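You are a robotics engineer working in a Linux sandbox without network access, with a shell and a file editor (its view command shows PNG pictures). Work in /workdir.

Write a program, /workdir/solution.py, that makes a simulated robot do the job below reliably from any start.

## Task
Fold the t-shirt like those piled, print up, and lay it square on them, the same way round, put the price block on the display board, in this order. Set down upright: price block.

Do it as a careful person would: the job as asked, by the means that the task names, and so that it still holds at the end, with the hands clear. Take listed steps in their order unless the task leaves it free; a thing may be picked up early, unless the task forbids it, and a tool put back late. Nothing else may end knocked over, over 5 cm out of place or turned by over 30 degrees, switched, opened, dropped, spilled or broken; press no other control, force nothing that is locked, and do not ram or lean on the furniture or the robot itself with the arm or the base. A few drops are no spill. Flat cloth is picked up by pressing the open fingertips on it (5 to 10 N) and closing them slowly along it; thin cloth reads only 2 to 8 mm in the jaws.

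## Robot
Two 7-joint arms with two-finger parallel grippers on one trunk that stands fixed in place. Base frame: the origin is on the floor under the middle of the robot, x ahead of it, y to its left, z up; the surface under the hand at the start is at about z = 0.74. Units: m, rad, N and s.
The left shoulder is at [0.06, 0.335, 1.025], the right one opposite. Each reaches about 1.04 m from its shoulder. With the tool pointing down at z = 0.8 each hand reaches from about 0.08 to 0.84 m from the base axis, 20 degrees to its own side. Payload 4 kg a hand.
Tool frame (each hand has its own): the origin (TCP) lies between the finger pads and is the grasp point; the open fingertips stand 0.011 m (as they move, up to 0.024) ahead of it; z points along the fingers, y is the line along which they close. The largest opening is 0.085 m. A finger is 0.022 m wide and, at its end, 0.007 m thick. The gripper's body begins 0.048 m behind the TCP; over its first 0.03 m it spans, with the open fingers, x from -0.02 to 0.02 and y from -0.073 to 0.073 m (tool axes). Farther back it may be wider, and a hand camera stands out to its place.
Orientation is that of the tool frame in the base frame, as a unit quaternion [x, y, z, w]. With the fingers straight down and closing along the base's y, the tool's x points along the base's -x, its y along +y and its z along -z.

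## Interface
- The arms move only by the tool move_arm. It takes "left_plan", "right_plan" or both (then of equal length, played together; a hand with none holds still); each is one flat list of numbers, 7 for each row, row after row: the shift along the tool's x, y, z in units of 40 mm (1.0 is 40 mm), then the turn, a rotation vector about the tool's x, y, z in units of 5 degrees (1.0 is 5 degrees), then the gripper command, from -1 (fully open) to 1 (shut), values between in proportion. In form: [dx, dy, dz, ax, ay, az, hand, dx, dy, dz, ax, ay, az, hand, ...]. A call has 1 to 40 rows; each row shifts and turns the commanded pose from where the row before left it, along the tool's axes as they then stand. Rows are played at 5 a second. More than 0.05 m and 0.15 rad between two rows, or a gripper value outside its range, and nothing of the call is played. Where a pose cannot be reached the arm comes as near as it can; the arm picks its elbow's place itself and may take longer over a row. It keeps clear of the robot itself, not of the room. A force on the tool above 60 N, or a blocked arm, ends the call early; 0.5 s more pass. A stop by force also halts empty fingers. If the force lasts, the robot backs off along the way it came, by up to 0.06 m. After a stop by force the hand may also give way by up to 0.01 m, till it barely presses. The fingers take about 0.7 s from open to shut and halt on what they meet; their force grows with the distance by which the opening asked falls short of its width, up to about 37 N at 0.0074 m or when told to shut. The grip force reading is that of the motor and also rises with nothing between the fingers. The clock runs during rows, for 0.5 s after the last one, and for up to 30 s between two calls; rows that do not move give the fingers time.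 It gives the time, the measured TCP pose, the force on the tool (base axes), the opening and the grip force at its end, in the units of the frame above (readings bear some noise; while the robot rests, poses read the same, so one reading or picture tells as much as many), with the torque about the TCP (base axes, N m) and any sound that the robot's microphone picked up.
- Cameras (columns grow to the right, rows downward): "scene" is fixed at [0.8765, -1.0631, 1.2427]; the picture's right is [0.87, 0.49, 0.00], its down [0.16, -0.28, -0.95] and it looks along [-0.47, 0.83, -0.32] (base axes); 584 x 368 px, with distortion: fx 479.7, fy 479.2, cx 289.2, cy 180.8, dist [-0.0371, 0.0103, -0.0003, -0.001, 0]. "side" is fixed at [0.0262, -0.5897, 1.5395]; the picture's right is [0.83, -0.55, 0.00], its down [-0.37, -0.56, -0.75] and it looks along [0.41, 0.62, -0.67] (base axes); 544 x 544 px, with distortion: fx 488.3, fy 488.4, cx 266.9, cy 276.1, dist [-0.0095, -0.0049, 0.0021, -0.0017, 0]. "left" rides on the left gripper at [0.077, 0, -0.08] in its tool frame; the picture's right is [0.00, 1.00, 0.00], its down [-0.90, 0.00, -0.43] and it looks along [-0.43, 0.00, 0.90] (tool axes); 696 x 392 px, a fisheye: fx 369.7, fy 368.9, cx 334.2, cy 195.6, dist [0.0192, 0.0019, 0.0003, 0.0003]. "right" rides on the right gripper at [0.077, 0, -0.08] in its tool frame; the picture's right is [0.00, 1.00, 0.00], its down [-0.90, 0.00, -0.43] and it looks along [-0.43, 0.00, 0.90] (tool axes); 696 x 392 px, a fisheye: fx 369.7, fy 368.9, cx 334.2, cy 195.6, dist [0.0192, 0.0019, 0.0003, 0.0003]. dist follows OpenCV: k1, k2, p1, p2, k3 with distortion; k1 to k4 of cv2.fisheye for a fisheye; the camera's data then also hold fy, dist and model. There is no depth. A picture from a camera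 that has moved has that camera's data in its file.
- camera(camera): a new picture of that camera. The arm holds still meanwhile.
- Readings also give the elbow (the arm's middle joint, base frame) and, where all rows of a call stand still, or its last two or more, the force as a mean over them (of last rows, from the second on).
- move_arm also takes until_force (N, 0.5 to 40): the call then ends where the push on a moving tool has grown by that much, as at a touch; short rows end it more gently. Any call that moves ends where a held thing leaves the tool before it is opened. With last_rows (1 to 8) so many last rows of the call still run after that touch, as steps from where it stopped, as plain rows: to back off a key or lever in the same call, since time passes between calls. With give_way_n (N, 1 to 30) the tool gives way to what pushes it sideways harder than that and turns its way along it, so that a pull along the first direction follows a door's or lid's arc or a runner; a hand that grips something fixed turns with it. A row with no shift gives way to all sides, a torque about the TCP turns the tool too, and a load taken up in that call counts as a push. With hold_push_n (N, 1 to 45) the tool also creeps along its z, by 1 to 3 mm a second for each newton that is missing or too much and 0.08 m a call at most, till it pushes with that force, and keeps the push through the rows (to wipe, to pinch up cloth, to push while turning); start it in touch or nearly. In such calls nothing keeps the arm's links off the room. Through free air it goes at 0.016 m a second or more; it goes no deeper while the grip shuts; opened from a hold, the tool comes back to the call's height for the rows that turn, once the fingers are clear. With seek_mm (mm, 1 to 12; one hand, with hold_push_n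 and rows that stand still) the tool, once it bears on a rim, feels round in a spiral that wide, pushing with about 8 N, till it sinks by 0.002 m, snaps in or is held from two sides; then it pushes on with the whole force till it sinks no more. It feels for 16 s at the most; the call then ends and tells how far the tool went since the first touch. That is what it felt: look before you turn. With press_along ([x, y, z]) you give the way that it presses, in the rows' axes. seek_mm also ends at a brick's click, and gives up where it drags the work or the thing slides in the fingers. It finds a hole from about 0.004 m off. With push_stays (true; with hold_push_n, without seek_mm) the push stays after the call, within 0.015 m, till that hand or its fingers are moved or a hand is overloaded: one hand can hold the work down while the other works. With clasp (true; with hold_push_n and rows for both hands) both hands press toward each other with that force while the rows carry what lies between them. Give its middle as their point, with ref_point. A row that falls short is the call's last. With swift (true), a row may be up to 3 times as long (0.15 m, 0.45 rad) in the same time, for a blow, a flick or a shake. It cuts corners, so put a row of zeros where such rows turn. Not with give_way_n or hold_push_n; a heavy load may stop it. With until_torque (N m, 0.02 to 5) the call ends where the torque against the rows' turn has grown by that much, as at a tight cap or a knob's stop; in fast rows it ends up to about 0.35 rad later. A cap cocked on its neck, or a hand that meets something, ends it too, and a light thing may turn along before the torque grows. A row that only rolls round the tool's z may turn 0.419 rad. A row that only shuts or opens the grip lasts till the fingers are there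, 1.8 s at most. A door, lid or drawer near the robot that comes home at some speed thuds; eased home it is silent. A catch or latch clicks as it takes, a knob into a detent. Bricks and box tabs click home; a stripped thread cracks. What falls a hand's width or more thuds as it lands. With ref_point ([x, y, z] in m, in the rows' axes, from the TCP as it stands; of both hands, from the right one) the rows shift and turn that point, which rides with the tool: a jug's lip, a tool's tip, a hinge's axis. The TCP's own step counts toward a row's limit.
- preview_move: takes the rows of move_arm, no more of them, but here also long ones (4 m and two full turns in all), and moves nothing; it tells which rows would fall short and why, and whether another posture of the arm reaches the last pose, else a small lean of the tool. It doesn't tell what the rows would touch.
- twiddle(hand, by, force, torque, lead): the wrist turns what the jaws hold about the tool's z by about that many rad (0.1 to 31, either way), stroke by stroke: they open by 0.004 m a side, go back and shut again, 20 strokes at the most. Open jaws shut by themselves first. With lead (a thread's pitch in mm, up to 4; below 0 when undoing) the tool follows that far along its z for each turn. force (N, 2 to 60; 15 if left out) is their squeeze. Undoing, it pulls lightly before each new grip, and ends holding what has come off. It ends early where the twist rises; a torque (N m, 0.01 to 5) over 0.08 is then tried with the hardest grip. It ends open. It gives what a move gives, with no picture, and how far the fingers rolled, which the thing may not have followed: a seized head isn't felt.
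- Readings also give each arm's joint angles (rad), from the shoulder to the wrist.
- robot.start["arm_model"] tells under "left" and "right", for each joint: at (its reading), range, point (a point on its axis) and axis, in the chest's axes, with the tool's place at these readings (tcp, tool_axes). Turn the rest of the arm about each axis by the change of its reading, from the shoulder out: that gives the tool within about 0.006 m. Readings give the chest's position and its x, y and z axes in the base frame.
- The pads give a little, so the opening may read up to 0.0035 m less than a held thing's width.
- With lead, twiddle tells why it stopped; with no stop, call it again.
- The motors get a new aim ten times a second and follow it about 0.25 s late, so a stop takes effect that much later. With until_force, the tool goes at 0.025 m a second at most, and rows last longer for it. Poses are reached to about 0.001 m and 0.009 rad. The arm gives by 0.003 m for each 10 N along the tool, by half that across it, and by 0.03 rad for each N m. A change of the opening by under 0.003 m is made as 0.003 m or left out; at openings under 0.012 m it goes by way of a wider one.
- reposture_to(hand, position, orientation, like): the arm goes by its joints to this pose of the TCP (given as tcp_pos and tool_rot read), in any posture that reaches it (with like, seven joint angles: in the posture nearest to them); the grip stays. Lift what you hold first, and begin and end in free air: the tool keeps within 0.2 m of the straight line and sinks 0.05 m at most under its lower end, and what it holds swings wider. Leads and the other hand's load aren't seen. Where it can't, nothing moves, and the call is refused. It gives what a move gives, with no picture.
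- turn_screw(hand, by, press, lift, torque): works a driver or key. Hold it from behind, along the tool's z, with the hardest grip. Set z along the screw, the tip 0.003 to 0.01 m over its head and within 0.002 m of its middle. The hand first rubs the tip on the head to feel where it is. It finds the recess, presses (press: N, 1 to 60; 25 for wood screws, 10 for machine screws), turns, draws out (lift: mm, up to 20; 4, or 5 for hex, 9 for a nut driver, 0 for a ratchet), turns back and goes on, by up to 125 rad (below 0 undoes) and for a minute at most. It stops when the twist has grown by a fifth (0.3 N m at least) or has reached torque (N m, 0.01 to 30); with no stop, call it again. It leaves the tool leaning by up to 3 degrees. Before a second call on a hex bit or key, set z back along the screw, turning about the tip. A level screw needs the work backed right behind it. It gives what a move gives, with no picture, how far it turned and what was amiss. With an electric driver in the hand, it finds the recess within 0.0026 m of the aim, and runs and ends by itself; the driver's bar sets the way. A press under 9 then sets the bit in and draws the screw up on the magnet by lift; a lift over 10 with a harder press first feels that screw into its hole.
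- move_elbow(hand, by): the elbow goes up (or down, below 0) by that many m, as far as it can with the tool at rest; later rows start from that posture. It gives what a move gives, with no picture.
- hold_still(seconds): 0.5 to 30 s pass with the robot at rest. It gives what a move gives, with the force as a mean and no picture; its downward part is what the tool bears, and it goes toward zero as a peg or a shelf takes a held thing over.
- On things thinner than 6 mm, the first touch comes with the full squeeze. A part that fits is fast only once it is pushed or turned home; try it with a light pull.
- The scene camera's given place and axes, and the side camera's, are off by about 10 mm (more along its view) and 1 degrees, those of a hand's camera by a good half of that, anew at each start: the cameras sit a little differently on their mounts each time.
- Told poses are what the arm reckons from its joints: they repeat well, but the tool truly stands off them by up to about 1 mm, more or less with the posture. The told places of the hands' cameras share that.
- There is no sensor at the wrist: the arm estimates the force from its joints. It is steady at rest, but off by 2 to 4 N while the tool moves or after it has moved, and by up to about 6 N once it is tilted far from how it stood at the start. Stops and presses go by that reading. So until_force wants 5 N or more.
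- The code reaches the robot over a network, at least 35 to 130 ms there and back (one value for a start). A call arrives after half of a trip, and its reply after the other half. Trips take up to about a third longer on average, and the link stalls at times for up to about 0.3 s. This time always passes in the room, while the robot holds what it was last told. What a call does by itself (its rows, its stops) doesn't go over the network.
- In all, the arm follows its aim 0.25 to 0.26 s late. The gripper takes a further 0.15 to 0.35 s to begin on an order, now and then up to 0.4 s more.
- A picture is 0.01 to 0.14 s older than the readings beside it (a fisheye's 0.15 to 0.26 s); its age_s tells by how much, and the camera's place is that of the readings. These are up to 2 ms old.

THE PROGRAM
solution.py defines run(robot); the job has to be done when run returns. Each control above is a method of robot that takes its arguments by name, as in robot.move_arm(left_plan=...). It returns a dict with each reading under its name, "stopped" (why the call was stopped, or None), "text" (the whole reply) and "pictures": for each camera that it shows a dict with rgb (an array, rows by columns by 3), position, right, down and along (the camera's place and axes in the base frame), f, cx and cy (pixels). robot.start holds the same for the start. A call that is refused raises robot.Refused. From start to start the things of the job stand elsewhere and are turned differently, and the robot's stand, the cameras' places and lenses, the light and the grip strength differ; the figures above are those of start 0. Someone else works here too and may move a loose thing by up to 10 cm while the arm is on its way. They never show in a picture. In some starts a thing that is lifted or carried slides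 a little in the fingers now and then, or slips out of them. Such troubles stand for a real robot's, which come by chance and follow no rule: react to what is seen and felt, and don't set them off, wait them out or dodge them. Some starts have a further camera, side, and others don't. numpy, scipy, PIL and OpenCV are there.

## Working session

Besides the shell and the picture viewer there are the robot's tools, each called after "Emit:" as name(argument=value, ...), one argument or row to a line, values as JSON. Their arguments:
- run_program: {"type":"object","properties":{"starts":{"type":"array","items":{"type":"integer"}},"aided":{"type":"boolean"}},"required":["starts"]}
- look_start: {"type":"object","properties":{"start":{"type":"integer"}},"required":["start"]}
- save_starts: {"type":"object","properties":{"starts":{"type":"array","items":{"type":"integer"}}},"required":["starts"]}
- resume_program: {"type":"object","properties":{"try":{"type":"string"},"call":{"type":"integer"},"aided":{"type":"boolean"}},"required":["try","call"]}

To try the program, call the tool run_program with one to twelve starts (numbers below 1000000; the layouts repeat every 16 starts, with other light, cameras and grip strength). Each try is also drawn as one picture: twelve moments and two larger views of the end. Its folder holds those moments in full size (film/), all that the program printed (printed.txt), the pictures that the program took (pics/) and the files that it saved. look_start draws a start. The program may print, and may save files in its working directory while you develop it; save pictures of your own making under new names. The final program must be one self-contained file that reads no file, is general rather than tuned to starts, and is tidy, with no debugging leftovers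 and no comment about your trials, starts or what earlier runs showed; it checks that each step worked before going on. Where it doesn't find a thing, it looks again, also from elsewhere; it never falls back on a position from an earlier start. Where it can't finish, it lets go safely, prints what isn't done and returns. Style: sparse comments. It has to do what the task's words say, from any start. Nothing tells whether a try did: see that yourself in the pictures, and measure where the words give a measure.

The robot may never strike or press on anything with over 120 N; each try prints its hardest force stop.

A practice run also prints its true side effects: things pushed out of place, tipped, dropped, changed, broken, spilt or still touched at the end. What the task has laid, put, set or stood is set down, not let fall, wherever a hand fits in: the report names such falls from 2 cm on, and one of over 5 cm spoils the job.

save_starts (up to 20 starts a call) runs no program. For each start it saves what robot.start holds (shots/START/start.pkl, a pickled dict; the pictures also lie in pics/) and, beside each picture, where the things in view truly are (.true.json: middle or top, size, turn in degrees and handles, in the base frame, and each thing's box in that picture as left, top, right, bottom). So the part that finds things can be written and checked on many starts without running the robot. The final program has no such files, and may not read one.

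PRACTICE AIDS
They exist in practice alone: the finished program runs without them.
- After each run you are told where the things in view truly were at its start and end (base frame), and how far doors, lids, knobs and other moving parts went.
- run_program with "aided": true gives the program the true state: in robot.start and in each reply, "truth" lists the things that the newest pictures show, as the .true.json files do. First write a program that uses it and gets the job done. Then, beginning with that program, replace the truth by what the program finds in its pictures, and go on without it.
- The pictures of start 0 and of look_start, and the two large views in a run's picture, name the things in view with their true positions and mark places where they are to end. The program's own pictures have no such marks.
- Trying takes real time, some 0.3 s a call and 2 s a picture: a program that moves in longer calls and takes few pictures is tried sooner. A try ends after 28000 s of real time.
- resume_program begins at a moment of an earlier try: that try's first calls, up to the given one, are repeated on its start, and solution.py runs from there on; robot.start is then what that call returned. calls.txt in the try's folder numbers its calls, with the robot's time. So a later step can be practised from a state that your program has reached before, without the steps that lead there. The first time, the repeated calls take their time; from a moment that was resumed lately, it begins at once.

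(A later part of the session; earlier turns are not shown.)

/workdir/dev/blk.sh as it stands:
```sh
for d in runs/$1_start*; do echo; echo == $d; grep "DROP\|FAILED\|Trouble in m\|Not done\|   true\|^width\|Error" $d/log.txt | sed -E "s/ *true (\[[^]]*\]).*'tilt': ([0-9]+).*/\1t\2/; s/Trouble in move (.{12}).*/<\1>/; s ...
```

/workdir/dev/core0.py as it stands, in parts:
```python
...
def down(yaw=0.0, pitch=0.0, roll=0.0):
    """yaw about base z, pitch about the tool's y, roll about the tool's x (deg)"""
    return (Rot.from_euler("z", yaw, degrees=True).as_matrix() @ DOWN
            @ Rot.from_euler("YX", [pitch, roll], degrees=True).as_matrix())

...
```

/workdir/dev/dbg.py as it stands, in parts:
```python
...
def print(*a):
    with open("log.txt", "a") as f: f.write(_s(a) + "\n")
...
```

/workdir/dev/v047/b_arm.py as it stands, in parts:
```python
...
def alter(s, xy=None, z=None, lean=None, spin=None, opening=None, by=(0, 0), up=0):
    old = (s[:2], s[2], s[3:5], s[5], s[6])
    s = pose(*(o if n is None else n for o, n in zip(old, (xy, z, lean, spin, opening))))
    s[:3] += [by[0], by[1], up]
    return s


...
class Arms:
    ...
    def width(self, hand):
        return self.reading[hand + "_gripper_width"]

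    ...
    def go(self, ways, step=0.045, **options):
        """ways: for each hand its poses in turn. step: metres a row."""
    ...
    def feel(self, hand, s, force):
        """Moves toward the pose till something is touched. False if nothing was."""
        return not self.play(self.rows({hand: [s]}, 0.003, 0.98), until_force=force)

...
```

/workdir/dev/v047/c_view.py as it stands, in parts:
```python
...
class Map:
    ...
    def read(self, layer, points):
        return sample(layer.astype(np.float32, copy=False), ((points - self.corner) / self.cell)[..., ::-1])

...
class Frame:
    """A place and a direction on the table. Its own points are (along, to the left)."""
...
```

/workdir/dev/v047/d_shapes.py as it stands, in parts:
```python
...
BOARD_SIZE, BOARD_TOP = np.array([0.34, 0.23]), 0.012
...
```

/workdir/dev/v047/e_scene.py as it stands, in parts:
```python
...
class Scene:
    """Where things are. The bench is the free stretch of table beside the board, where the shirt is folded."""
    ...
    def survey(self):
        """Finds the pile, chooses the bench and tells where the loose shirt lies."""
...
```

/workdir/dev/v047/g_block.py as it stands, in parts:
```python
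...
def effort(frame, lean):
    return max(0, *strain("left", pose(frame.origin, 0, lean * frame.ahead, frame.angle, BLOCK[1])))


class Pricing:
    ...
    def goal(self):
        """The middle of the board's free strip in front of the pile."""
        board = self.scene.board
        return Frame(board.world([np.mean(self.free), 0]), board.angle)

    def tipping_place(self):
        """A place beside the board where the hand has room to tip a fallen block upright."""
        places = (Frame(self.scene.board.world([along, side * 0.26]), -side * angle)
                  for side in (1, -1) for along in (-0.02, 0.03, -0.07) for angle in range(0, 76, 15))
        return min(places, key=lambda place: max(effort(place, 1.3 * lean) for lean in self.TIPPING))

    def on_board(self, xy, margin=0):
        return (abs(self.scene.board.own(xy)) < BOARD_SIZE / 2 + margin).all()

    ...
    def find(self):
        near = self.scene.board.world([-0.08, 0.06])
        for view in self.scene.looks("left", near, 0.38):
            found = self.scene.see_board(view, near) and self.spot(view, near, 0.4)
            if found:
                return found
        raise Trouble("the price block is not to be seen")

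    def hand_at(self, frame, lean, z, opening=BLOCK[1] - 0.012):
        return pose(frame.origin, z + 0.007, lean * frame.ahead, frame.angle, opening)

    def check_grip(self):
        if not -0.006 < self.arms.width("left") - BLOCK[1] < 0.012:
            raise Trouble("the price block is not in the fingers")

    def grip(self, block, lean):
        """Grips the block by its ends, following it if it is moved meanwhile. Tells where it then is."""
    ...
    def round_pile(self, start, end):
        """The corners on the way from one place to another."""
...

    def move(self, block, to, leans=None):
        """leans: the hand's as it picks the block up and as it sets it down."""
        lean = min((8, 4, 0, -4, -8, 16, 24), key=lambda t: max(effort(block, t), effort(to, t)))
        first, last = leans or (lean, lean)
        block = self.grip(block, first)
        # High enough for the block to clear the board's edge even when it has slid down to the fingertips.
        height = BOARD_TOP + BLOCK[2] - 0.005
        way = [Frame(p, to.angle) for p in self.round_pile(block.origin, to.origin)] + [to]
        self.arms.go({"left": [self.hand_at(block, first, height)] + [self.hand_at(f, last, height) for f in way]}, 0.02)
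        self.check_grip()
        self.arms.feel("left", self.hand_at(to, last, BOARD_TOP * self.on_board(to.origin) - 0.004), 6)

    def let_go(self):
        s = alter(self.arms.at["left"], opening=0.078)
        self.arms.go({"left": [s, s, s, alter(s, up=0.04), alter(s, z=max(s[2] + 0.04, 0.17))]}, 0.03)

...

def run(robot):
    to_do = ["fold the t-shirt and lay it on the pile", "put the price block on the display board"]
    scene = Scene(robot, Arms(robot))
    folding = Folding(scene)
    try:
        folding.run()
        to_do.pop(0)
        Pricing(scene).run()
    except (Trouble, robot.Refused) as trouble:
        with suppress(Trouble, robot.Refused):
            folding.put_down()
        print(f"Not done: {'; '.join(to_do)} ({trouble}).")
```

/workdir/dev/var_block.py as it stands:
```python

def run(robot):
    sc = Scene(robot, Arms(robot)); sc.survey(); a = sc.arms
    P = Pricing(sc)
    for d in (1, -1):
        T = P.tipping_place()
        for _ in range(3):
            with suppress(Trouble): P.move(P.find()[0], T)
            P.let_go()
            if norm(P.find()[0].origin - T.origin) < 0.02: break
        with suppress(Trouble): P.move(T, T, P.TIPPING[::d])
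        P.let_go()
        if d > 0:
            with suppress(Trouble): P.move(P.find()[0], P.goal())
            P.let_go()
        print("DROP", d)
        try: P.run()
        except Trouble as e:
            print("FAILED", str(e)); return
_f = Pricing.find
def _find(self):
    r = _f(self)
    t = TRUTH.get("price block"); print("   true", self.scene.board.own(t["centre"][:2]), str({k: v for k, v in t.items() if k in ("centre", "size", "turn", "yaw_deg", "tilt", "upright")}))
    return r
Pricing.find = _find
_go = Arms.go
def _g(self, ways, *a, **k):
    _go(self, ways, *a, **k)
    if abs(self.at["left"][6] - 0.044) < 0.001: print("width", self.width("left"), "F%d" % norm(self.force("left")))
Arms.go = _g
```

View /tmp/m3.jpg

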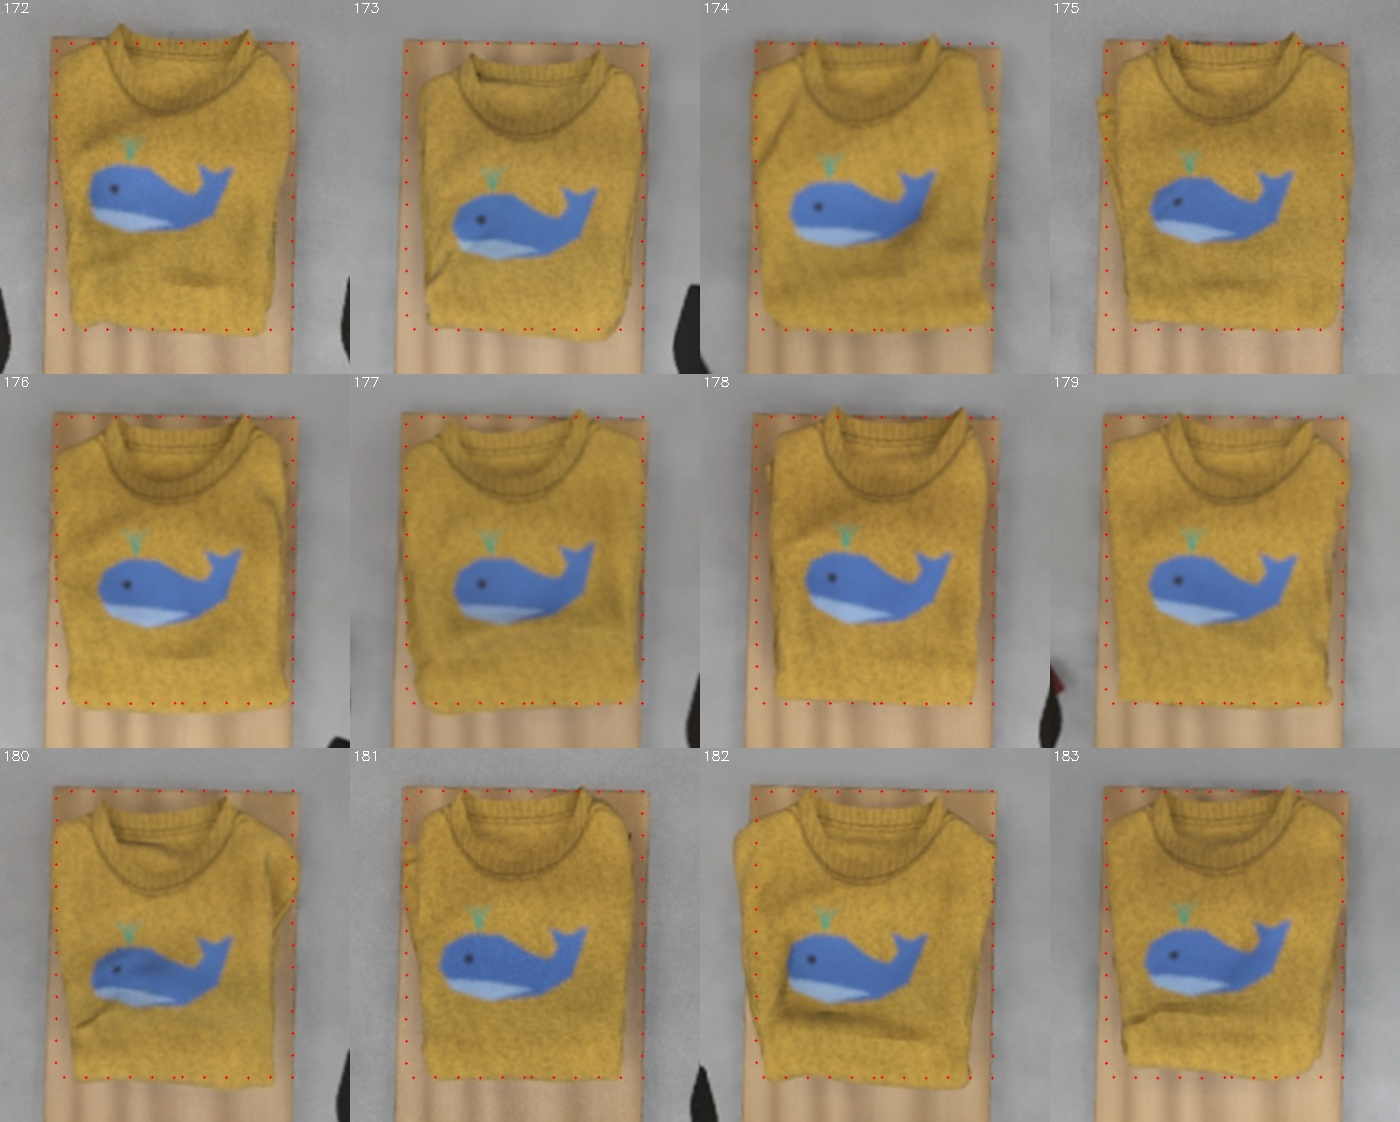

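```bash
cd /workdir && tail -22 runs/049_start176/calls.txt | paste - - - -; tail -34 runs/049_start179/calls.txt | paste - - - -; python3 - <<'E'
import cv2,glob,numpy as np
g=lambda s:sorted(glob.glob(f'runs/049_start{s}/pics/*_left.png'))
L=g(176)[-7:-4]+g(175)[-3:-2]+g(179)[-10:-2]
ims=[cv2.resize(cv2.imread(f),None,fx=.6,fy=.6) for f in L]
cv2.imwrite('/tmp/tb.jpg',np.vstack([np.hstack(ims[i:i+4]) for i in (0,4,8)]))
E
grep -h -B1 -A0 "Trouble in move stopped" runs/04[567]_*/log.txt | grep "in move" | cut -c1-60
```

```text
84 212.6 s camera	85 215.4 s move_arm	86 215.5 s camera	87 217.7 s move_arm
88 221.3 s move_arm	89 223.5 s move_arm	90 224.7 s move_arm	91 226.6 s reposture_to
92 226.6 s camera	93 228.1 s move_arm	94 229.3 s reposture_to	95 229.4 s camera
96 231.0 s move_arm	97 232.9 s reposture_to	98 233.0 s camera	99 235.4 s move_arm
100 236.6 s reposture_to	101 236.6 s camera	102 238.7 s move_arm	103 241.3 s reposture_to
104 241.3 s camera	105 245.3 s move_arm		
74 186.2 s camera	75 189.6 s move_arm	76 189.7 s camera	77 191.9 s move_arm
78 193.8 s move_arm	79 195.9 s move_arm	80 197.8 s move_arm	81 197.9 s camera
82 200.7 s move_arm	83 200.8 s camera	84 202.9 s move_arm	85 205.9 s move_arm
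86 208.9 s move_arm	87 211.2 s move_arm	88 213.5 s move_arm	89 213.5 s camera
90 216.8 s move_arm	91 216.8 s camera	92 218.6 s move_arm	93 218.7 s camera
94 220.8 s move_arm	95 224.0 s move_arm	96 226.2 s move_arm	97 229.3 s move_arm
98 232.4 s move_arm	99 232.4 s camera	100 235.3 s move_arm	101 235.4 s camera
102 237.6 s move_arm	103 242.7 s move_arm	104 245.8 s move_arm	105 248.1 s move_arm
106 249.4 s move_arm	107 249.4 s camera		
Trouble in move stopped in row 10 (left hand): the held thin
Trouble in move stopped in row 10 (left hand): the held thin
Trouble in move stopped in row 5 (left hand): the held thing
Trouble in move stopped in row 4 (left hand): the held thing
Trouble in move stopped in row 8 (left hand): the held thing
Trouble in move stopped in row 10 (left hand): the held thin
Trouble in move stopped in row 26 (left hand): the held thin
```

View /tmp/tb.jpg

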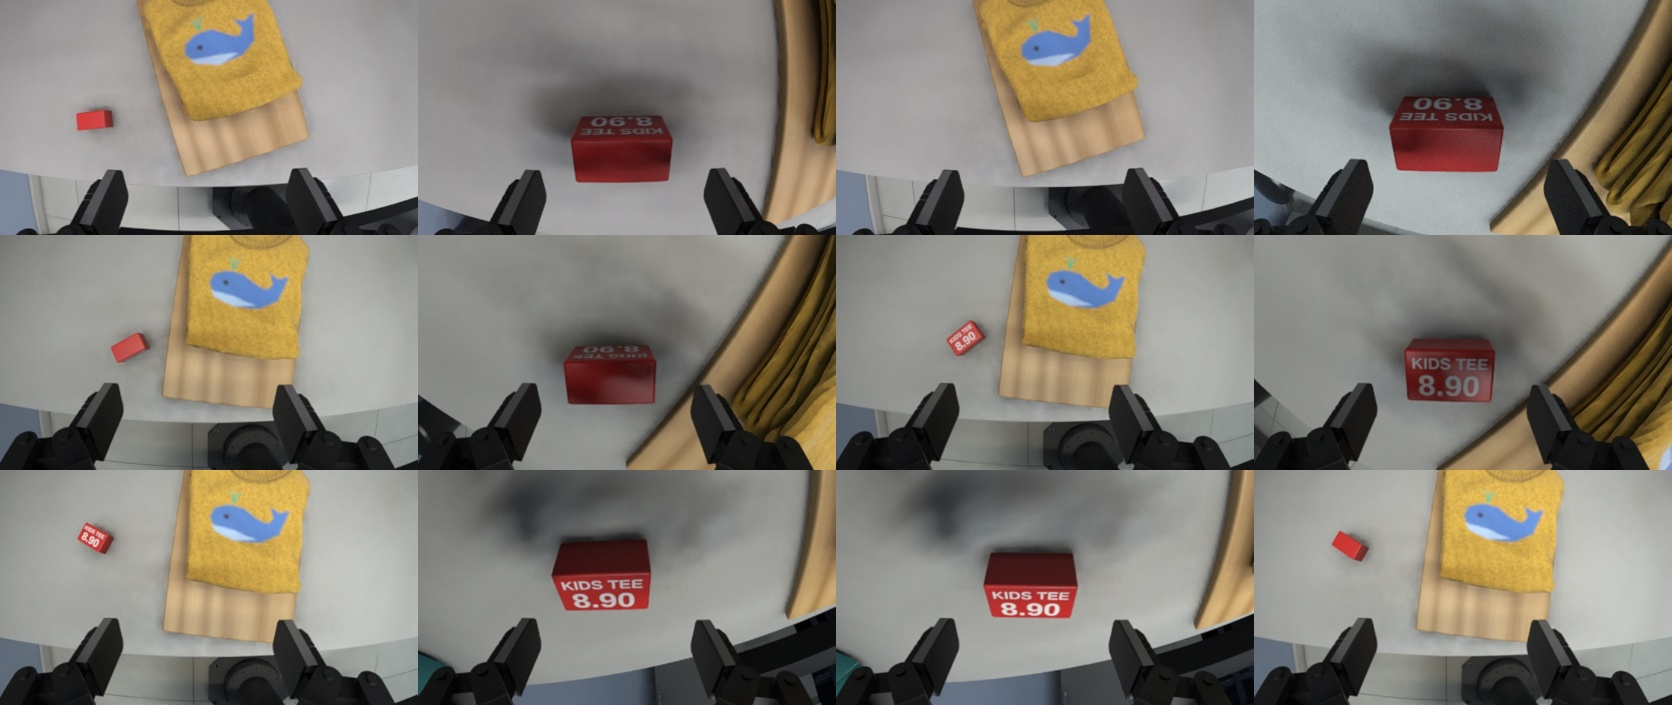

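```bash
cd /workdir && python3 - <<'E'
import sys; sys.path.insert(0,'dev')
s=open('src/g_block.py').read()
a=s.index('    def move(self'); b=s.index('    def let_go(self')
s=s[:a]+'''    def hop(self, way, rise):
        """Lifts the block, carries it over the poses and lowers it at the last till it bears."""
        a = self.arms
        a.go({"left": [alter(s, z=a.at["left"][2] + rise) for s in [a.at["left"], *way]]}, 0.02)
        self.check_grip()
        a.feel("left", way[-1], 6)

    def move(self, block, to, leans=None):
        """leans: the hand's as it picks the block up and as it sets it down."""
        lean = min((8, 4, 0, -4, -8, 16, 24), key=lambda t: max(effort(block, t), effort(to, t)))
        first, last = leans or (lean, lean)
        block = self.grip(block, first)
        places = [block.origin, *self.round_pile(block.origin, to.origin), to.origin]
        *way, end = (self.hand_at(Frame(p, to.angle), last, BOARD_TOP * self.on_board(to.origin) - 0.005) for p in places)
        if self.on_board(to.origin):
            # The block may slide down in the fingers, so its height is felt again before it could shove the board.
            edge = next(p for p in np.linspace(*places[-2:], 200) if self.on_board(p, 0.013))
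            self.hop([*way, alter(end, xy=edge)], 2 * BOARD_TOP)
            self.hop([end], 1.5 * BOARD_TOP)
        else:
            self.hop([*way, end], 2 * BOARD_TOP)

'''+s[b:]
open('src/g_block.py','w').write(s)
E
cp dev/var_block.py dev/var_tip.py
python3 - <<'E'
s=open('/workdir/dev/var_block.py').read()
open('/workdir/dev/var_block.py','w').write('''
def run(robot):
    sc = Scene(robot, Arms(robot)); sc.survey(); a = sc.arms
    P = Pricing(sc); home = P.find()[0]
    for k in range(7):
        print("DROP", k)
        try: P.run()
        except Trouble as e:
            print("FAILED", str(e)); return
        if k == 6: break
        T = P.tipping_place()
        with suppress(Trouble):
            P.move(P.goal(), T if k == 5 else home)
            if k == 5:
                P.let_go(); P.move(T, T, P.TIPPING[::-1 if int(home.origin[0] * 1e4) % 2 else 1])
        P.let_go()
'''+s[s.index('_f = Pricing.find'):s.index('_go = Arms.go')]+'''
_fe = Arms.feel
def _feel(self, *a):
    r = _fe(self, *a); print("width", "z%d%s" % (self.at["left"][2] * 1000, "" if r else "-"), *(["LOST"] if self.width("left") < 0.05 else [])); return r
Arms.feel = _feel
''')
E
cp dev/var_block.py dev/var.py; dev/build.sh
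```

```text
(no output)
```

Emit:
run_program(
  starts=[0,7,162,175,176,179],
  aided=true,
)

```text
start 0: the program ran to its end; ended at 308 s after 156 calls; force stops 0; side effects: none; picture: runs/050_start0/film.png
truly, at the start (base frame, m): yellow t-shirt middle [0.53, -0.367, 0.772], its own corners (two of the hem, then the upper outer ends) [[0.456, -0.396, 0.741], [0.523, -0.366, 0.741], [0.608, -0.445, 0.741], [0.454, -0.311, 0.741]], the middle of its top edge [0.617, -0.363, 0.745], 20% lying open; price block middle [0.403, 0.467, 0.758], turned -84.0 degrees; display board top [0.376, 0.209, 0.752], turned -74.0 degrees; folded yellow t-shirt middle [0.534, 0.253, 0.783], turned -73.0 degrees; folded yellow t-shirt middle [0.536, 0.256, 0.762], turned -74.0 degrees; display board middle [0.501, 0.245, 0.746], turned -74.0 degrees
truly, at the end (base frame, m): yellow t-shirt middle [0.53, -0.367, 0.772], its own corners (two of the hem, then the upper outer ends) [[0.456, -0.396, 0.741], [0.523, -0.366, 0.741], [0.608, -0.445, 0.741], [0.454, -0.311, 0.741]], the middle of its top edge [0.617, -0.363, 0.745], 20% lying open; price block middle [0.378, 0.207, 0.77], turned -73.0 degrees; display board top [0.376, 0.209, 0.752], turned -74.0 degrees; folded yellow t-shirt middle [0.534, 0.253, 0.783], turned -73.0 degrees; display board middle [0.501, 0.245, 0.746], turned -74.0 degrees; folded yellow t-shirt middle [0.536, 0.256, 0.762], turned -74.0 degrees

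start 7: the program ran to its end; ended at 302 s after 158 calls; force stops 0; side effects: none; picture: runs/050_start7/film.png
truly, at the start (base frame, m): yellow t-shirt middle [0.389, -0.446, 0.772], its own corners (two of the hem, then the upper outer ends) [[0.313, -0.467, 0.741], [0.382, -0.444, 0.741], [0.458, -0.532, 0.741], [0.32, -0.382, 0.741]], the middle of its top edge [0.476, -0.451, 0.745], 21% lying open; price block middle [0.358, 0.454, 0.758], turned -83.0 degrees; display board top [0.311, 0.197, 0.752], turned -93.0 degrees; folded yellow t-shirt middle [0.474, 0.187, 0.783], turned -92.0 degrees; folded yellow t-shirt middle [0.477, 0.19, 0.762], turned -94.0 degrees; display board middle [0.441, 0.191, 0.746], turned -93.0 degrees
truly, at the end (base frame, m): yellow t-shirt middle [0.389, -0.446, 0.772], its own corners (two of the hem, then the upper outer ends) [[0.313, -0.467, 0.741], [0.382, -0.444, 0.741], [0.458, -0.532, 0.741], [0.32, -0.382, 0.741]], the middle of its top edge [0.476, -0.451, 0.745], 21% lying open; price block middle [0.311, 0.189, 0.77], turned -91.0 degrees; display board top [0.312, 0.185, 0.752], turned -91.0 degrees; folded yellow t-shirt middle [0.475, 0.18, 0.783], turned -90.0 degrees; display board middle [0.442, 0.182, 0.746], turned -91.0 degrees; folded yellow t-shirt middle [0.478, 0.183, 0.762], turned -92.0 degrees

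start 162: the program ran to its end; ended at 272 s after 139 calls; force stops 0; side effects: none; picture: runs/050_start162/film.png
truly, at the start (base frame, m): yellow t-shirt middle [0.652, -0.438, 0.772], its own corners (two of the hem, then the upper outer ends) [[0.573, -0.447, 0.741], [0.645, -0.435, 0.741], [0.707, -0.534, 0.741], [0.592, -0.365, 0.741]], the middle of its top edge [0.737, -0.456, 0.745], 21% lying open; price block middle [0.511, 0.403, 0.758], turned -84.0 degrees; display board top [0.46, 0.152, 0.752], turned -87.0 degrees; folded yellow t-shirt middle [0.624, 0.158, 0.783], turned -86.0 degrees; display board middle [0.59, 0.158, 0.746], turned -87.0 degrees; folded yellow t-shirt middle [0.626, 0.161, 0.762], turned -88.0 degrees
truly, at the end (base frame, m): yellow t-shirt middle [0.652, -0.438, 0.772], its own corners (two of the hem, then the upper outer ends) [[0.573, -0.447, 0.741], [0.645, -0.435, 0.741], [0.707, -0.534, 0.741], [0.592, -0.365, 0.741]], the middle of its top edge [0.737, -0.456, 0.745], 21% lying open; price block middle [0.461, 0.153, 0.77], turned -87.0 degrees; display board top [0.463, 0.137, 0.752], turned -85.0 degrees; folded yellow t-shirt middle [0.626, 0.149, 0.783], turned -84.0 degrees; display board middle [0.593, 0.148, 0.746], turned -85.0 degrees; folded yellow t-shirt middle [0.629, 0.153, 0.762], turned -86.0 degrees

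start 175: the program ran to its end; ended at 330 s after 176 calls; force stops 0; side effects: none; picture: runs/050_start175/film.png
truly, at the start (base frame, m): yellow t-shirt middle [0.459, -0.403, 0.772], its own corners (two of the hem, then the upper outer ends) [[0.382, -0.422, 0.741], [0.452, -0.401, 0.741], [0.526, -0.491, 0.741], [0.392, -0.337, 0.741]], the middle of its top edge [0.546, -0.411, 0.745], 21% lying open; price block middle [0.43, 0.504, 0.758], turned -69.0 degrees; display board top [0.365, 0.31, 0.752], turned -93.0 degrees; folded yellow t-shirt middle [0.528, 0.298, 0.783], turned -93.0 degrees; folded yellow t-shirt middle [0.531, 0.301, 0.762], turned -94.0 degrees; display board middle [0.495, 0.302, 0.746], turned -93.0 degrees
truly, at the end (base frame, m): yellow t-shirt middle [0.459, -0.403, 0.772], its own corners (two of the hem, then the upper outer ends) [[0.382, -0.422, 0.741], [0.452, -0.401, 0.741], [0.526, -0.491, 0.741], [0.392, -0.337, 0.741]], the middle of its top edge [0.546, -0.411, 0.745], 21% lying open; price block middle [0.368, 0.278, 0.77], turned -89.0 degrees; display board top [0.368, 0.28, 0.752], turned -89.0 degrees; folded yellow t-shirt middle [0.531, 0.28, 0.783], turned -89.0 degrees; display board middle [0.498, 0.282, 0.746], turned -89.0 degrees; folded yellow t-shirt middle [0.534, 0.284, 0.762], turned -90.0 degrees

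start 176: the program ran to its end; ended at 322 s after 160 calls; force stops 0; side effects: none; picture: runs/050_start176/film.png
truly, at the start (base frame, m): yellow t-shirt middle [0.53, -0.367, 0.772], its own corners (two of the hem, then the upper outer ends) [[0.456, -0.396, 0.741], [0.522, -0.366, 0.741], [0.608, -0.446, 0.741], [0.454, -0.311, 0.741]], the middle of its top edge [0.617, -0.363, 0.745], 20% lying open; price block middle [0.404, 0.467, 0.758], turned -84.0 degrees; display board top [0.376, 0.209, 0.752], turned -74.0 degrees; folded yellow t-shirt middle [0.534, 0.252, 0.783], turned -73.0 degrees; folded yellow t-shirt middle [0.536, 0.256, 0.762], turned -74.0 degrees; display board middle [0.501, 0.245, 0.746], turned -74.0 degrees
truly, at the end (base frame, m): yellow t-shirt middle [0.53, -0.367, 0.772], its own corners (two of the hem, then the upper outer ends) [[0.456, -0.396, 0.741], [0.522, -0.366, 0.741], [0.608, -0.446, 0.741], [0.454, -0.311, 0.741]], the middle of its top edge [0.617, -0.363, 0.745], 20% lying open; price block middle [0.373, 0.207, 0.77], turned -74.0 degrees; display board top [0.376, 0.209, 0.752], turned -74.0 degrees; folded yellow t-shirt middle [0.534, 0.252, 0.783], turned -73.0 degrees; display board middle [0.501, 0.245, 0.746], turned -74.0 degrees; folded yellow t-shirt middle [0.536, 0.256, 0.762], turned -74.0 degrees

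start 179: the program ran to its end; ended at 264 s after 140 calls; force stops 0; side effects: none; picture: runs/050_start179/film.png
truly, at the start (base frame, m): yellow t-shirt middle [0.681, -0.469, 0.772], its own corners (two of the hem, then the upper outer ends) [[0.604, -0.449, 0.741], [0.676, -0.463, 0.741], [0.697, -0.578, 0.741], [0.652, -0.379, 0.741]], the middle of its top edge [0.754, -0.516, 0.745], 21% lying open; price block middle [0.519, 0.378, 0.758], turned -63.0 degrees; display board top [0.461, 0.207, 0.752], turned -97.0 degrees; folded yellow t-shirt middle [0.623, 0.185, 0.783], turned -96.0 degrees; folded yellow t-shirt middle [0.626, 0.188, 0.762], turned -98.0 degrees; display board middle [0.59, 0.191, 0.746], turned -97.0 degrees
truly, at the end (base frame, m): yellow t-shirt middle [0.681, -0.469, 0.772], its own corners (two of the hem, then the upper outer ends) [[0.604, -0.449, 0.741], [0.676, -0.463, 0.741], [0.697, -0.578, 0.741], [0.652, -0.379, 0.741]], the middle of its top edge [0.754, -0.516, 0.745], 21% lying open; price block middle [0.459, 0.205, 0.77], turned -97.0 degrees; display board top [0.461, 0.207, 0.752], turned -97.0 degrees; folded yellow t-shirt middle [0.623, 0.185, 0.783], turned -96.0 degrees; display board middle [0.59, 0.191, 0.746], turned -97.0 degrees; folded yellow t-shirt middle [0.626, 0.188, 0.762], turned -98.0 degrees
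```

```bash
cd /workdir && bash dev/blk.sh 050 | sed -E 's/0\.([0-9]+)/.\1/g; s/, /,/g; s/wz/z/g; s/DROP //'
```

```text
== runs/050_start0
[-.033,.242]t0 
0 [-.033,.242]t0 z14 z13- [-.131,.001]t0 z2- 
1 [-.036,.239]t0 z20 z18 [-.133,.001]t0 z8 
2 [-.035,.24]t0 z20 z19 [-.133,-.0]t0 z28 
3 [-.035,.237]t0 z15 z14 [-.133,.001]t0 z36 LOST 
4 [-.023,.247]t0 z20 z19 [-.131,-.0]t0 z6 
5 [-.035,.235]t0 z21 z20 [-.134,-.001]t0 z30 z17 
6 [-.021,.261]t90 z22 [-.024,.265]t0 z21 z20 [-.131,-.0]t0 
== runs/050_start162
[-.07,.247]t0 
0 [-.07,.247]t0 z19 z19 [-.132,.001]t0 z6 
1 [-.067,.248]t0 z18 z22 [-.133,.001]t0 z6 
2 [-.069,.248]t0 z19 z18 [-.131,.001]t0 z2- 
3 [-.069,.246]t0 z14 z13- [-.133,.0]t0 z6 
4 [-.069,.248]t0 z17 z18 [-.132,-.0]t0 <stopped in r> 
5 [-.125,.158]t0 z31 z31 [-.13,-.001]t0 z7 z15 
6 [-.021,.263]t90 z20 [-.026,.265]t0 z22 z34 [-.133,.014]t0 
== runs/050_start175
[-.077,.199]t0 
0 [-.076,.199]t0 z24 <stopped in r> [-.126,.09]t0 z18 z18 [-.132,-.0]t0 z7 
1 [-.073,.212]t0 z17 z17 [-.132,.001]t0 z7 
2 [-.072,.213]t0 z18 z36 [-.133,.0]t0 z2- 
3 [-.07,.215]t0 z18 z18 [-.132,.0]t0 z5 
4 [-.072,.213]t0 <the price bl> [-.125,.151]t0 z25 z24 [-.133,.001]t0 z5 
5 [-.067,.22]t0 z13- z13- [-.132,.001]t0 z2- z12 
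6 [-.022,.259]t90 z19 [-.028,.26]t0 z13- z13- [-.131,-.0]t0 
== runs/050_start176
[-.029,.24]t0 
0 [-.029,.24]t0 z21 z19 [-.129,-.0]t0 z6 
1 [-.033,.237]t0 z20 z18 [-.127,.0]t0 z9 
2 [-.034,.238]t0 z20 z19 [-.129,.0]t0 z7 
3 [-.034,.238]t0 z18 z16 [-.129,-.0]t0 z6 
4 [-.033,.238]t0 z20 z18 [-.129,.0]t0 z7 
5 [-.032,.237]t0 z19 z18 [-.129,-.001]t0 z7 z13 
6 [-.019,.261]t90 z18 [-.017,.256]t0 z21 z19 [-.131,-.001]t0 
== runs/050_start179
[-.092,.178]t0 
0 [-.092,.178]t0 z18 z18 [-.129,.0]t0 z6 
1 [-.093,.174]t0 z13- z31 [-.127,-.001]t0 z2- 
2 [-.093,.174]t0 z13- z13- [-.132,.001]t0 z9 
3 [-.092,.174]t0 z19 z19 [-.132,-.0]t0 z2 
4 [-.095,.175]t0 z19 z19 [-.129,-.001]t0 z2- 
5 [-.094,.174]t0 z13- z13- [-.13,-.0]t0 z8 z10 
6 [-.017,.258]t90 z21 [-.023,.262]t0 z19 z19 [-.131,-.001]t0 
== runs/050_start7
[-.096,.255]t0 
0 [-.096,.255]t0 z17 z17 [-.131,.0]t0 z6 
1 [-.098,.255]t0 z19 z19 [-.129,.001]t0 z23 
2 [-.099,.257]t0 z13- z13- [-.129,.001]t0 z6 
3 [-.097,.257]t0 z23 z23 [-.13,.001]t0 z6 
4 [-.097,.258]t0 z32 z44 [-.125,.012]t0 z2- 
5 [-.09,.268]t0 z18 z18 [-.132,.001]t0 z7 z9 
6 [-.018,.258]t90 z17 [-.026,.268]t0 z13- z13- [-.132,.001]t0 
```

```bash
cd /workdir && : > dev/var.py && cat src/*.py > solution.py && python3 -c "import solution" && mkdir -p dev/v051 && cp src/*.py dev/v051/ && md5sum solution.py
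```

```text
32b9b2a48769e1f31b123f97d2aedc65  solution.py
```

Emit:
run_program(
  starts=[184,185,186,187,188,189,190,191,192,193,194,195],
)

```text
start 184: the program ran to its end; ended at 201 s after 84 calls; force stops 0; side effects: none; picture: runs/051_start184/film.png
truly, at the start (base frame, m): yellow t-shirt middle [0.563, -0.428, 0.772], its own corners (two of the hem, then the upper outer ends) [[0.484, -0.43, 0.741], [0.557, -0.425, 0.741], [0.609, -0.529, 0.741], [0.511, -0.35, 0.741]], the middle of its top edge [0.647, -0.454, 0.745], 20% lying open; price block middle [0.456, 0.411, 0.758], turned -96.0 degrees; display board top [0.423, 0.177, 0.752], turned -83.0 degrees; folded yellow t-shirt middle [0.585, 0.196, 0.783], turned -82.0 degrees; folded yellow t-shirt middle [0.587, 0.2, 0.762], turned -83.0 degrees; display board middle [0.552, 0.194, 0.746], turned -83.0 degrees
truly, at the end (base frame, m): yellow t-shirt middle [0.563, 0.194, 0.807], its own corners (two of the hem, then the upper outer ends) [[0.657, 0.222, 0.798], [0.666, 0.174, 0.803], [0.595, 0.242, 0.807], [0.605, 0.153, 0.803]], the middle of its top edge [0.681, 0.204, 0.795], 24% lying open; price block middle [0.421, 0.177, 0.77], turned -83.0 degrees; display board top [0.423, 0.177, 0.752], turned -83.0 degrees; folded yellow t-shirt middle [0.585, 0.196, 0.783], turned -82.0 degrees; display board middle [0.552, 0.194, 0.746], turned -83.0 degrees; folded yellow t-shirt middle [0.587, 0.2, 0.762], turned -83.0 degrees

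start 185: the program ran to its end; ended at 200 s after 85 calls; force stops 0; side effects: none; picture: runs/051_start185/film.png
truly, at the start (base frame, m): yellow t-shirt middle [0.601, -0.461, 0.772], its own corners (two of the hem, then the upper outer ends) [[0.522, -0.471, 0.741], [0.594, -0.458, 0.741], [0.656, -0.556, 0.741], [0.541, -0.388, 0.741]], the middle of its top edge [0.686, -0.479, 0.745], 20% lying open; price block middle [0.585, 0.46, 0.758], turned -72.0 degrees; display board top [0.532, 0.229, 0.752], turned -103.0 degrees; folded yellow t-shirt middle [0.691, 0.191, 0.783], turned -102.0 degrees; display board middle [0.659, 0.2, 0.746], turned -103.0 degrees; folded yellow t-shirt middle [0.694, 0.193, 0.762], turned -103.0 degrees
truly, at the end (base frame, m): yellow t-shirt middle [0.682, 0.194, 0.807], its own corners (two of the hem, then the upper outer ends) [[0.776, 0.23, 0.798], [0.748, 0.103, 0.799], [0.735, 0.209, 0.804], [0.719, 0.146, 0.798]], the middle of its top edge [0.802, 0.163, 0.795], 29% lying open; price block middle [0.53, 0.231, 0.77], turned -103.0 degrees; display board top [0.532, 0.229, 0.752], turned -103.0 degrees; folded yellow t-shirt middle [0.69, 0.19, 0.783], turned -102.0 degrees; display board middle [0.659, 0.2, 0.746], turned -103.0 degrees; folded yellow t-shirt middle [0.694, 0.193, 0.762], turned -103.0 degrees

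start 186: the program ran to its end; ended at 220 s after 91 calls; force stops 0; side effects: none; picture: runs/051_start186/film.png
truly, at the start (base frame, m): yellow t-shirt middle [0.622, -0.396, 0.772], its own corners (two of the hem, then the upper outer ends) [[0.548, -0.37, 0.741], [0.618, -0.39, 0.741], [0.63, -0.506, 0.741], [0.601, -0.304, 0.741]], the middle of its top edge [0.691, -0.449, 0.745], 20% lying open; price block middle [0.481, 0.453, 0.758], turned -114.0 degrees; display board top [0.411, 0.251, 0.752], turned -99.0 degrees; folded yellow t-shirt middle [0.572, 0.224, 0.783], turned -98.0 degrees; folded yellow t-shirt middle [0.575, 0.226, 0.762], turned -100.0 degrees; display board middle [0.539, 0.231, 0.746], turned -99.0 degrees
truly, at the end (base frame, m): yellow t-shirt middle [0.562, 0.229, 0.807], its own corners (two of the hem, then the upper outer ends) [[0.662, 0.285, 0.803], [0.641, 0.169, 0.801], [0.604, 0.264, 0.813], [0.606, 0.176, 0.806]], the middle of its top edge [0.681, 0.213, 0.795], 28% lying open; price block middle [0.407, 0.255, 0.77], turned -100.0 degrees; display board top [0.411, 0.251, 0.752], turned -99.0 degrees; folded yellow t-shirt middle [0.571, 0.223, 0.783], turned -98.0 degrees; display board middle [0.539, 0.231, 0.746], turned -99.0 degrees; folded yellow t-shirt middle [0.575, 0.226, 0.762], turned -100.0 degrees

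start 187: the program ran to its end; ended at 253 s after 104 calls; force stops 0; side effects: none; picture: runs/051_start187/film.png
truly, at the start (base frame, m): yellow t-shirt middle [0.592, -0.377, 0.772], its own corners (two of the hem, then the upper outer ends) [[0.514, -0.393, 0.741], [0.584, -0.375, 0.741], [0.655, -0.467, 0.741], [0.526, -0.309, 0.741]], the middle of its top edge [0.678, -0.387, 0.745], 21% lying open; price block middle [0.478, 0.461, 0.758], turned -99.0 degrees; display board top [0.424, 0.271, 0.752], turned -99.0 degrees; folded yellow t-shirt middle [0.585, 0.242, 0.783], turned -99.0 degrees; folded yellow t-shirt middle [0.588, 0.245, 0.762], turned -100.0 degrees; display board middle [0.553, 0.25, 0.746], turned -99.0 degrees
truly, at the end (base frame, m): yellow t-shirt middle [0.576, 0.247, 0.807], its own corners (two of the hem, then the upper outer ends) [[0.676, 0.294, 0.796], [0.653, 0.206, 0.798], [0.616, 0.273, 0.812], [0.619, 0.196, 0.812]], the middle of its top edge [0.696, 0.225, 0.795], 28% lying open; price block middle [0.424, 0.274, 0.77], turned -100.0 degrees; display board top [0.424, 0.271, 0.752], turned -99.0 degrees; folded yellow t-shirt middle [0.585, 0.242, 0.783], turned -99.0 degrees; display board middle [0.553, 0.25, 0.746], turned -99.0 degrees; folded yellow t-shirt middle [0.588, 0.245, 0.762], turned -100.0 degrees

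start 188: the program ran to its end; ended at 210 s after 83 calls; force stops 0; side effects: none; picture: runs/051_start188/film.png
truly, at the start (base frame, m): yellow t-shirt middle [0.678, -0.338, 0.772], its own corners (two of the hem, then the upper outer ends) [[0.599, -0.327, 0.741], [0.672, -0.333, 0.741], [0.707, -0.444, 0.741], [0.639, -0.252, 0.741]], the middle of its top edge [0.756, -0.377, 0.745], 21% lying open; price block middle [0.587, 0.545, 0.758], turned -91.0 degrees; display board top [0.509, 0.3, 0.752], turned -93.0 degrees; folded yellow t-shirt middle [0.672, 0.289, 0.783], turned -92.0 degrees; display board middle [0.639, 0.293, 0.746], turned -93.0 degrees; folded yellow t-shirt middle [0.675, 0.292, 0.762], turned -94.0 degrees
truly, at the end (base frame, m): yellow t-shirt middle [0.663, 0.295, 0.807], its own corners (two of the hem, then the upper outer ends) [[0.764, 0.322, 0.804], [0.753, 0.255, 0.799], [0.688, 0.346, 0.818], [0.709, 0.236, 0.809]], the middle of its top edge [0.782, 0.294, 0.795], 26% lying open; price block middle [0.509, 0.3, 0.77], turned -93.0 degrees; display board top [0.509, 0.3, 0.752], turned -93.0 degrees; folded yellow t-shirt middle [0.672, 0.289, 0.783], turned -92.0 degrees; display board middle [0.639, 0.293, 0.746], turned -93.0 degrees; folded yellow t-shirt middle [0.675, 0.292, 0.762], turned -94.0 degrees

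start 189: the program ran to its end; ended at 194 s after 81 calls; force stops 0; side effects: none; picture: runs/051_start189/film.png
truly, at the start (base frame, m): yellow t-shirt middle [0.645, -0.473, 0.772], its own corners (two of the hem, then the upper outer ends) [[0.57, -0.448, 0.741], [0.64, -0.467, 0.741], [0.655, -0.583, 0.741], [0.623, -0.381, 0.741]], the middle of its top edge [0.715, -0.525, 0.745], 20% lying open; price block middle [0.534, 0.4, 0.758], turned -64.0 degrees; display board top [0.452, 0.15, 0.752], turned -85.0 degrees; folded yellow t-shirt middle [0.615, 0.161, 0.783], turned -84.0 degrees; folded yellow t-shirt middle [0.618, 0.165, 0.762], turned -86.0 degrees; display board middle [0.582, 0.161, 0.746], turned -85.0 degrees
truly, at the end (base frame, m): yellow t-shirt middle [0.594, 0.163, 0.807], its own corners (two of the hem, then the upper outer ends) [[0.685, 0.203, 0.795], [0.691, 0.142, 0.807], [0.63, 0.211, 0.808], [0.643, 0.12, 0.814]], the middle of its top edge [0.71, 0.174, 0.795], 26% lying open; price block middle [0.452, 0.151, 0.77], turned -85.0 degrees; display board top [0.452, 0.15, 0.752], turned -85.0 degrees; folded yellow t-shirt middle [0.615, 0.161, 0.783], turned -84.0 degrees; display board middle [0.582, 0.161, 0.746], turned -85.0 degrees; folded yellow t-shirt middle [0.618, 0.165, 0.762], turned -86.0 degrees

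start 190: the program ran to its end; ended at 218 s after 90 calls; force stops 0; side effects: none; picture: runs/051_start190/film.png
truly, at the start (base frame, m): yellow t-shirt middle [0.518, 0.024, 0.772], its own corners (two of the hem, then the upper outer ends) [[0.447, -0.013, 0.741], [0.51, 0.024, 0.741], [0.603, -0.046, 0.741], [0.436, 0.071, 0.741]], the middle of its top edge [0.604, 0.037, 0.745], 20% lying open; price block middle [0.414, 0.911, 0.758], turned -81.0 degrees; display board top [0.381, 0.712, 0.752], turned -105.0 degrees; display board middle [0.507, 0.678, 0.746], turned -105.0 degrees; folded yellow t-shirt middle [0.539, 0.667, 0.783], turned -105.0 degrees; folded yellow t-shirt middle [0.542, 0.669, 0.762], turned -106.0 degrees
truly, at the end (base frame, m): yellow t-shirt middle [0.522, 0.661, 0.807], its own corners (two of the hem, then the upper outer ends) [[0.613, 0.684, 0.797], [0.597, 0.6, 0.799], [0.578, 0.681, 0.807], [0.543, 0.612, 0.81]], the middle of its top edge [0.644, 0.628, 0.795], 27% lying open; price block middle [0.38, 0.713, 0.77], turned -105.0 degrees; display board top [0.381, 0.712, 0.752], turned -105.0 degrees; folded yellow t-shirt middle [0.538, 0.67, 0.783], turned -104.0 degrees; display board middle [0.507, 0.678, 0.746], turned -105.0 degrees; folded yellow t-shirt middle [0.542, 0.67, 0.762], turned -106.0 degrees

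start 191: the program ran to its end; ended at 246 s after 98 calls; force stops 0; side effects: none; picture: runs/051_start191/film.png
truly, at the start (base frame, m): yellow t-shirt middle [0.459, -0.403, 0.772], its own corners (two of the hem, then the upper outer ends) [[0.382, -0.422, 0.741], [0.452, -0.401, 0.741], [0.526, -0.491, 0.741], [0.392, -0.337, 0.741]], the middle of its top edge [0.546, -0.411, 0.745], 21% lying open; price block middle [0.43, 0.504, 0.758], turned -69.0 degrees; display board top [0.365, 0.31, 0.752], turned -93.0 degrees; folded yellow t-shirt middle [0.528, 0.298, 0.783], turned -93.0 degrees; folded yellow t-shirt middle [0.531, 0.301, 0.762], turned -94.0 degrees; display board middle [0.495, 0.302, 0.746], turned -93.0 degrees
truly, at the end (base frame, m): yellow t-shirt middle [0.514, 0.293, 0.807], its own corners (two of the hem, then the upper outer ends) [[0.612, 0.334, 0.795], [0.593, 0.246, 0.798], [0.566, 0.319, 0.812], [0.575, 0.251, 0.806]], the middle of its top edge [0.629, 0.291, 0.795], 27% lying open; price block middle [0.365, 0.307, 0.77], turned -94.0 degrees; display board top [0.365, 0.31, 0.752], turned -93.0 degrees; folded yellow t-shirt middle [0.528, 0.3, 0.783], turned -92.0 degrees; display board middle [0.495, 0.302, 0.746], turned -93.0 degrees; folded yellow t-shirt middle [0.531, 0.301, 0.762], turned -94.0 degrees

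start 192: the program ran to its end; ended at 221 s after 92 calls; force stops 0; side effects: none; picture: runs/051_start192/film.png
truly, at the start (base frame, m): yellow t-shirt middle [0.53, -0.367, 0.772], its own corners (two of the hem, then the upper outer ends) [[0.456, -0.396, 0.741], [0.522, -0.366, 0.741], [0.608, -0.446, 0.741], [0.454, -0.311, 0.741]], the middle of its top edge [0.617, -0.363, 0.745], 20% lying open; price block middle [0.404, 0.467, 0.758], turned -84.0 degrees; display board top [0.376, 0.209, 0.752], turned -74.0 degrees; folded yellow t-shirt middle [0.534, 0.252, 0.783], turned -73.0 degrees; folded yellow t-shirt middle [0.536, 0.256, 0.762], turned -74.0 degrees; display board middle [0.501, 0.245, 0.746], turned -74.0 degrees
truly, at the end (base frame, m): yellow t-shirt middle [0.516, 0.245, 0.809], its own corners (two of the hem, then the upper outer ends) [[0.59, 0.286, 0.798], [0.599, 0.249, 0.798], [0.548, 0.301, 0.817], [0.549, 0.209, 0.814]], the middle of its top edge [0.626, 0.283, 0.795], 25% lying open; price block middle [0.376, 0.209, 0.77], turned -74.0 degrees; display board top [0.376, 0.209, 0.752], turned -74.0 degrees; folded yellow t-shirt middle [0.534, 0.252, 0.783], turned -73.0 degrees; display board middle [0.501, 0.245, 0.746], turned -74.0 degrees; folded yellow t-shirt middle [0.536, 0.256, 0.762], turned -74.0 degrees

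start 193: the program ran to its end; ended at 230 s after 85 calls; force stops 0; side effects: none; picture: runs/051_start193/film.png
truly, at the start (base frame, m): yellow t-shirt middle [0.639, -0.447, 0.772], its own corners (two of the hem, then the upper outer ends) [[0.561, -0.434, 0.741], [0.633, -0.442, 0.741], [0.666, -0.553, 0.741], [0.602, -0.36, 0.741]], the middle of its top edge [0.716, -0.487, 0.745], 21% lying open; price block middle [0.585, 0.312, 0.758], turned -87.0 degrees; display board top [0.515, 0.114, 0.752], turned -88.0 degrees; folded yellow t-shirt middle [0.679, 0.118, 0.783], turned -87.0 degrees; display board middle [0.645, 0.119, 0.746], turned -88.0 degrees; folded yellow t-shirt middle [0.681, 0.121, 0.762], turned -89.0 degrees
truly, at the end (base frame, m): yellow t-shirt middle [0.668, 0.117, 0.807], its own corners (two of the hem, then the upper outer ends) [[0.767, 0.165, 0.795], [0.764, 0.097, 0.804], [0.697, 0.153, 0.819], [0.708, 0.061, 0.808]], the middle of its top edge [0.785, 0.112, 0.795], 25% lying open; price block middle [0.511, 0.113, 0.77], turned -88.0 degrees; display board top [0.515, 0.114, 0.752], turned -88.0 degrees; folded yellow t-shirt middle [0.679, 0.118, 0.783], turned -87.0 degrees; display board middle [0.645, 0.119, 0.746], turned -88.0 degrees; folded yellow t-shirt middle [0.681, 0.121, 0.762], turned -89.0 degrees

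start 194: the program ran to its end; ended at 220 s after 89 calls; force stops 0; side effects: none; picture: runs/051_start194/film.png
truly, at the start (base frame, m): yellow t-shirt middle [0.652, -0.438, 0.772], its own corners (two of the hem, then the upper outer ends) [[0.573, -0.447, 0.741], [0.645, -0.435, 0.741], [0.707, -0.534, 0.741], [0.592, -0.365, 0.741]], the middle of its top edge [0.737, -0.456, 0.745], 21% lying open; price block middle [0.511, 0.403, 0.758], turned -84.0 degrees; display board top [0.46, 0.152, 0.752], turned -87.0 degrees; folded yellow t-shirt middle [0.624, 0.158, 0.783], turned -86.0 degrees; display board middle [0.59, 0.158, 0.746], turned -87.0 degrees; folded yellow t-shirt middle [0.626, 0.161, 0.762], turned -88.0 degrees
truly, at the end (base frame, m): yellow t-shirt middle [0.61, 0.157, 0.806], its own corners (two of the hem, then the upper outer ends) [[0.705, 0.178, 0.802], [0.707, 0.115, 0.798], [0.648, 0.208, 0.809], [0.669, 0.122, 0.802]], the middle of its top edge [0.724, 0.179, 0.795], 26% lying open; price block middle [0.461, 0.152, 0.77], turned -87.0 degrees; display board top [0.46, 0.152, 0.752], turned -87.0 degrees; folded yellow t-shirt middle [0.624, 0.158, 0.783], turned -86.0 degrees; display board middle [0.59, 0.158, 0.746], turned -87.0 degrees; folded yellow t-shirt middle [0.626, 0.161, 0.762], turned -88.0 degrees

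start 195: the program ran to its end; ended at 218 s after 84 calls; force stops 0; side effects: none; picture: runs/051_start195/film.png
truly, at the start (base frame, m): yellow t-shirt middle [0.681, -0.469, 0.772], its own corners (two of the hem, then the upper outer ends) [[0.604, -0.449, 0.741], [0.676, -0.463, 0.741], [0.697, -0.578, 0.741], [0.652, -0.379, 0.741]], the middle of its top edge [0.754, -0.516, 0.745], 21% lying open; price block middle [0.519, 0.378, 0.758], turned -63.0 degrees; display board top [0.461, 0.207, 0.752], turned -97.0 degrees; folded yellow t-shirt middle [0.623, 0.185, 0.783], turned -96.0 degrees; display board middle [0.59, 0.191, 0.746], turned -97.0 degrees; folded yellow t-shirt middle [0.626, 0.188, 0.762], turned -98.0 degrees
truly, at the end (base frame, m): yellow t-shirt middle [0.617, 0.185, 0.808], its own corners (two of the hem, then the upper outer ends) [[0.718, 0.211, 0.796], [0.705, 0.142, 0.804], [0.656, 0.21, 0.81], [0.653, 0.124, 0.809]], the middle of its top edge [0.732, 0.16, 0.795], 26% lying open; price block middle [0.46, 0.207, 0.77], turned -97.0 degrees; display board top [0.461, 0.207, 0.752], turned -97.0 degrees; folded yellow t-shirt middle [0.622, 0.185, 0.783], turned -96.0 degrees; display board middle [0.59, 0.191, 0.746], turned -97.0 degrees; folded yellow t-shirt middle [0.626, 0.188, 0.762], turned -98.0 degrees
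```

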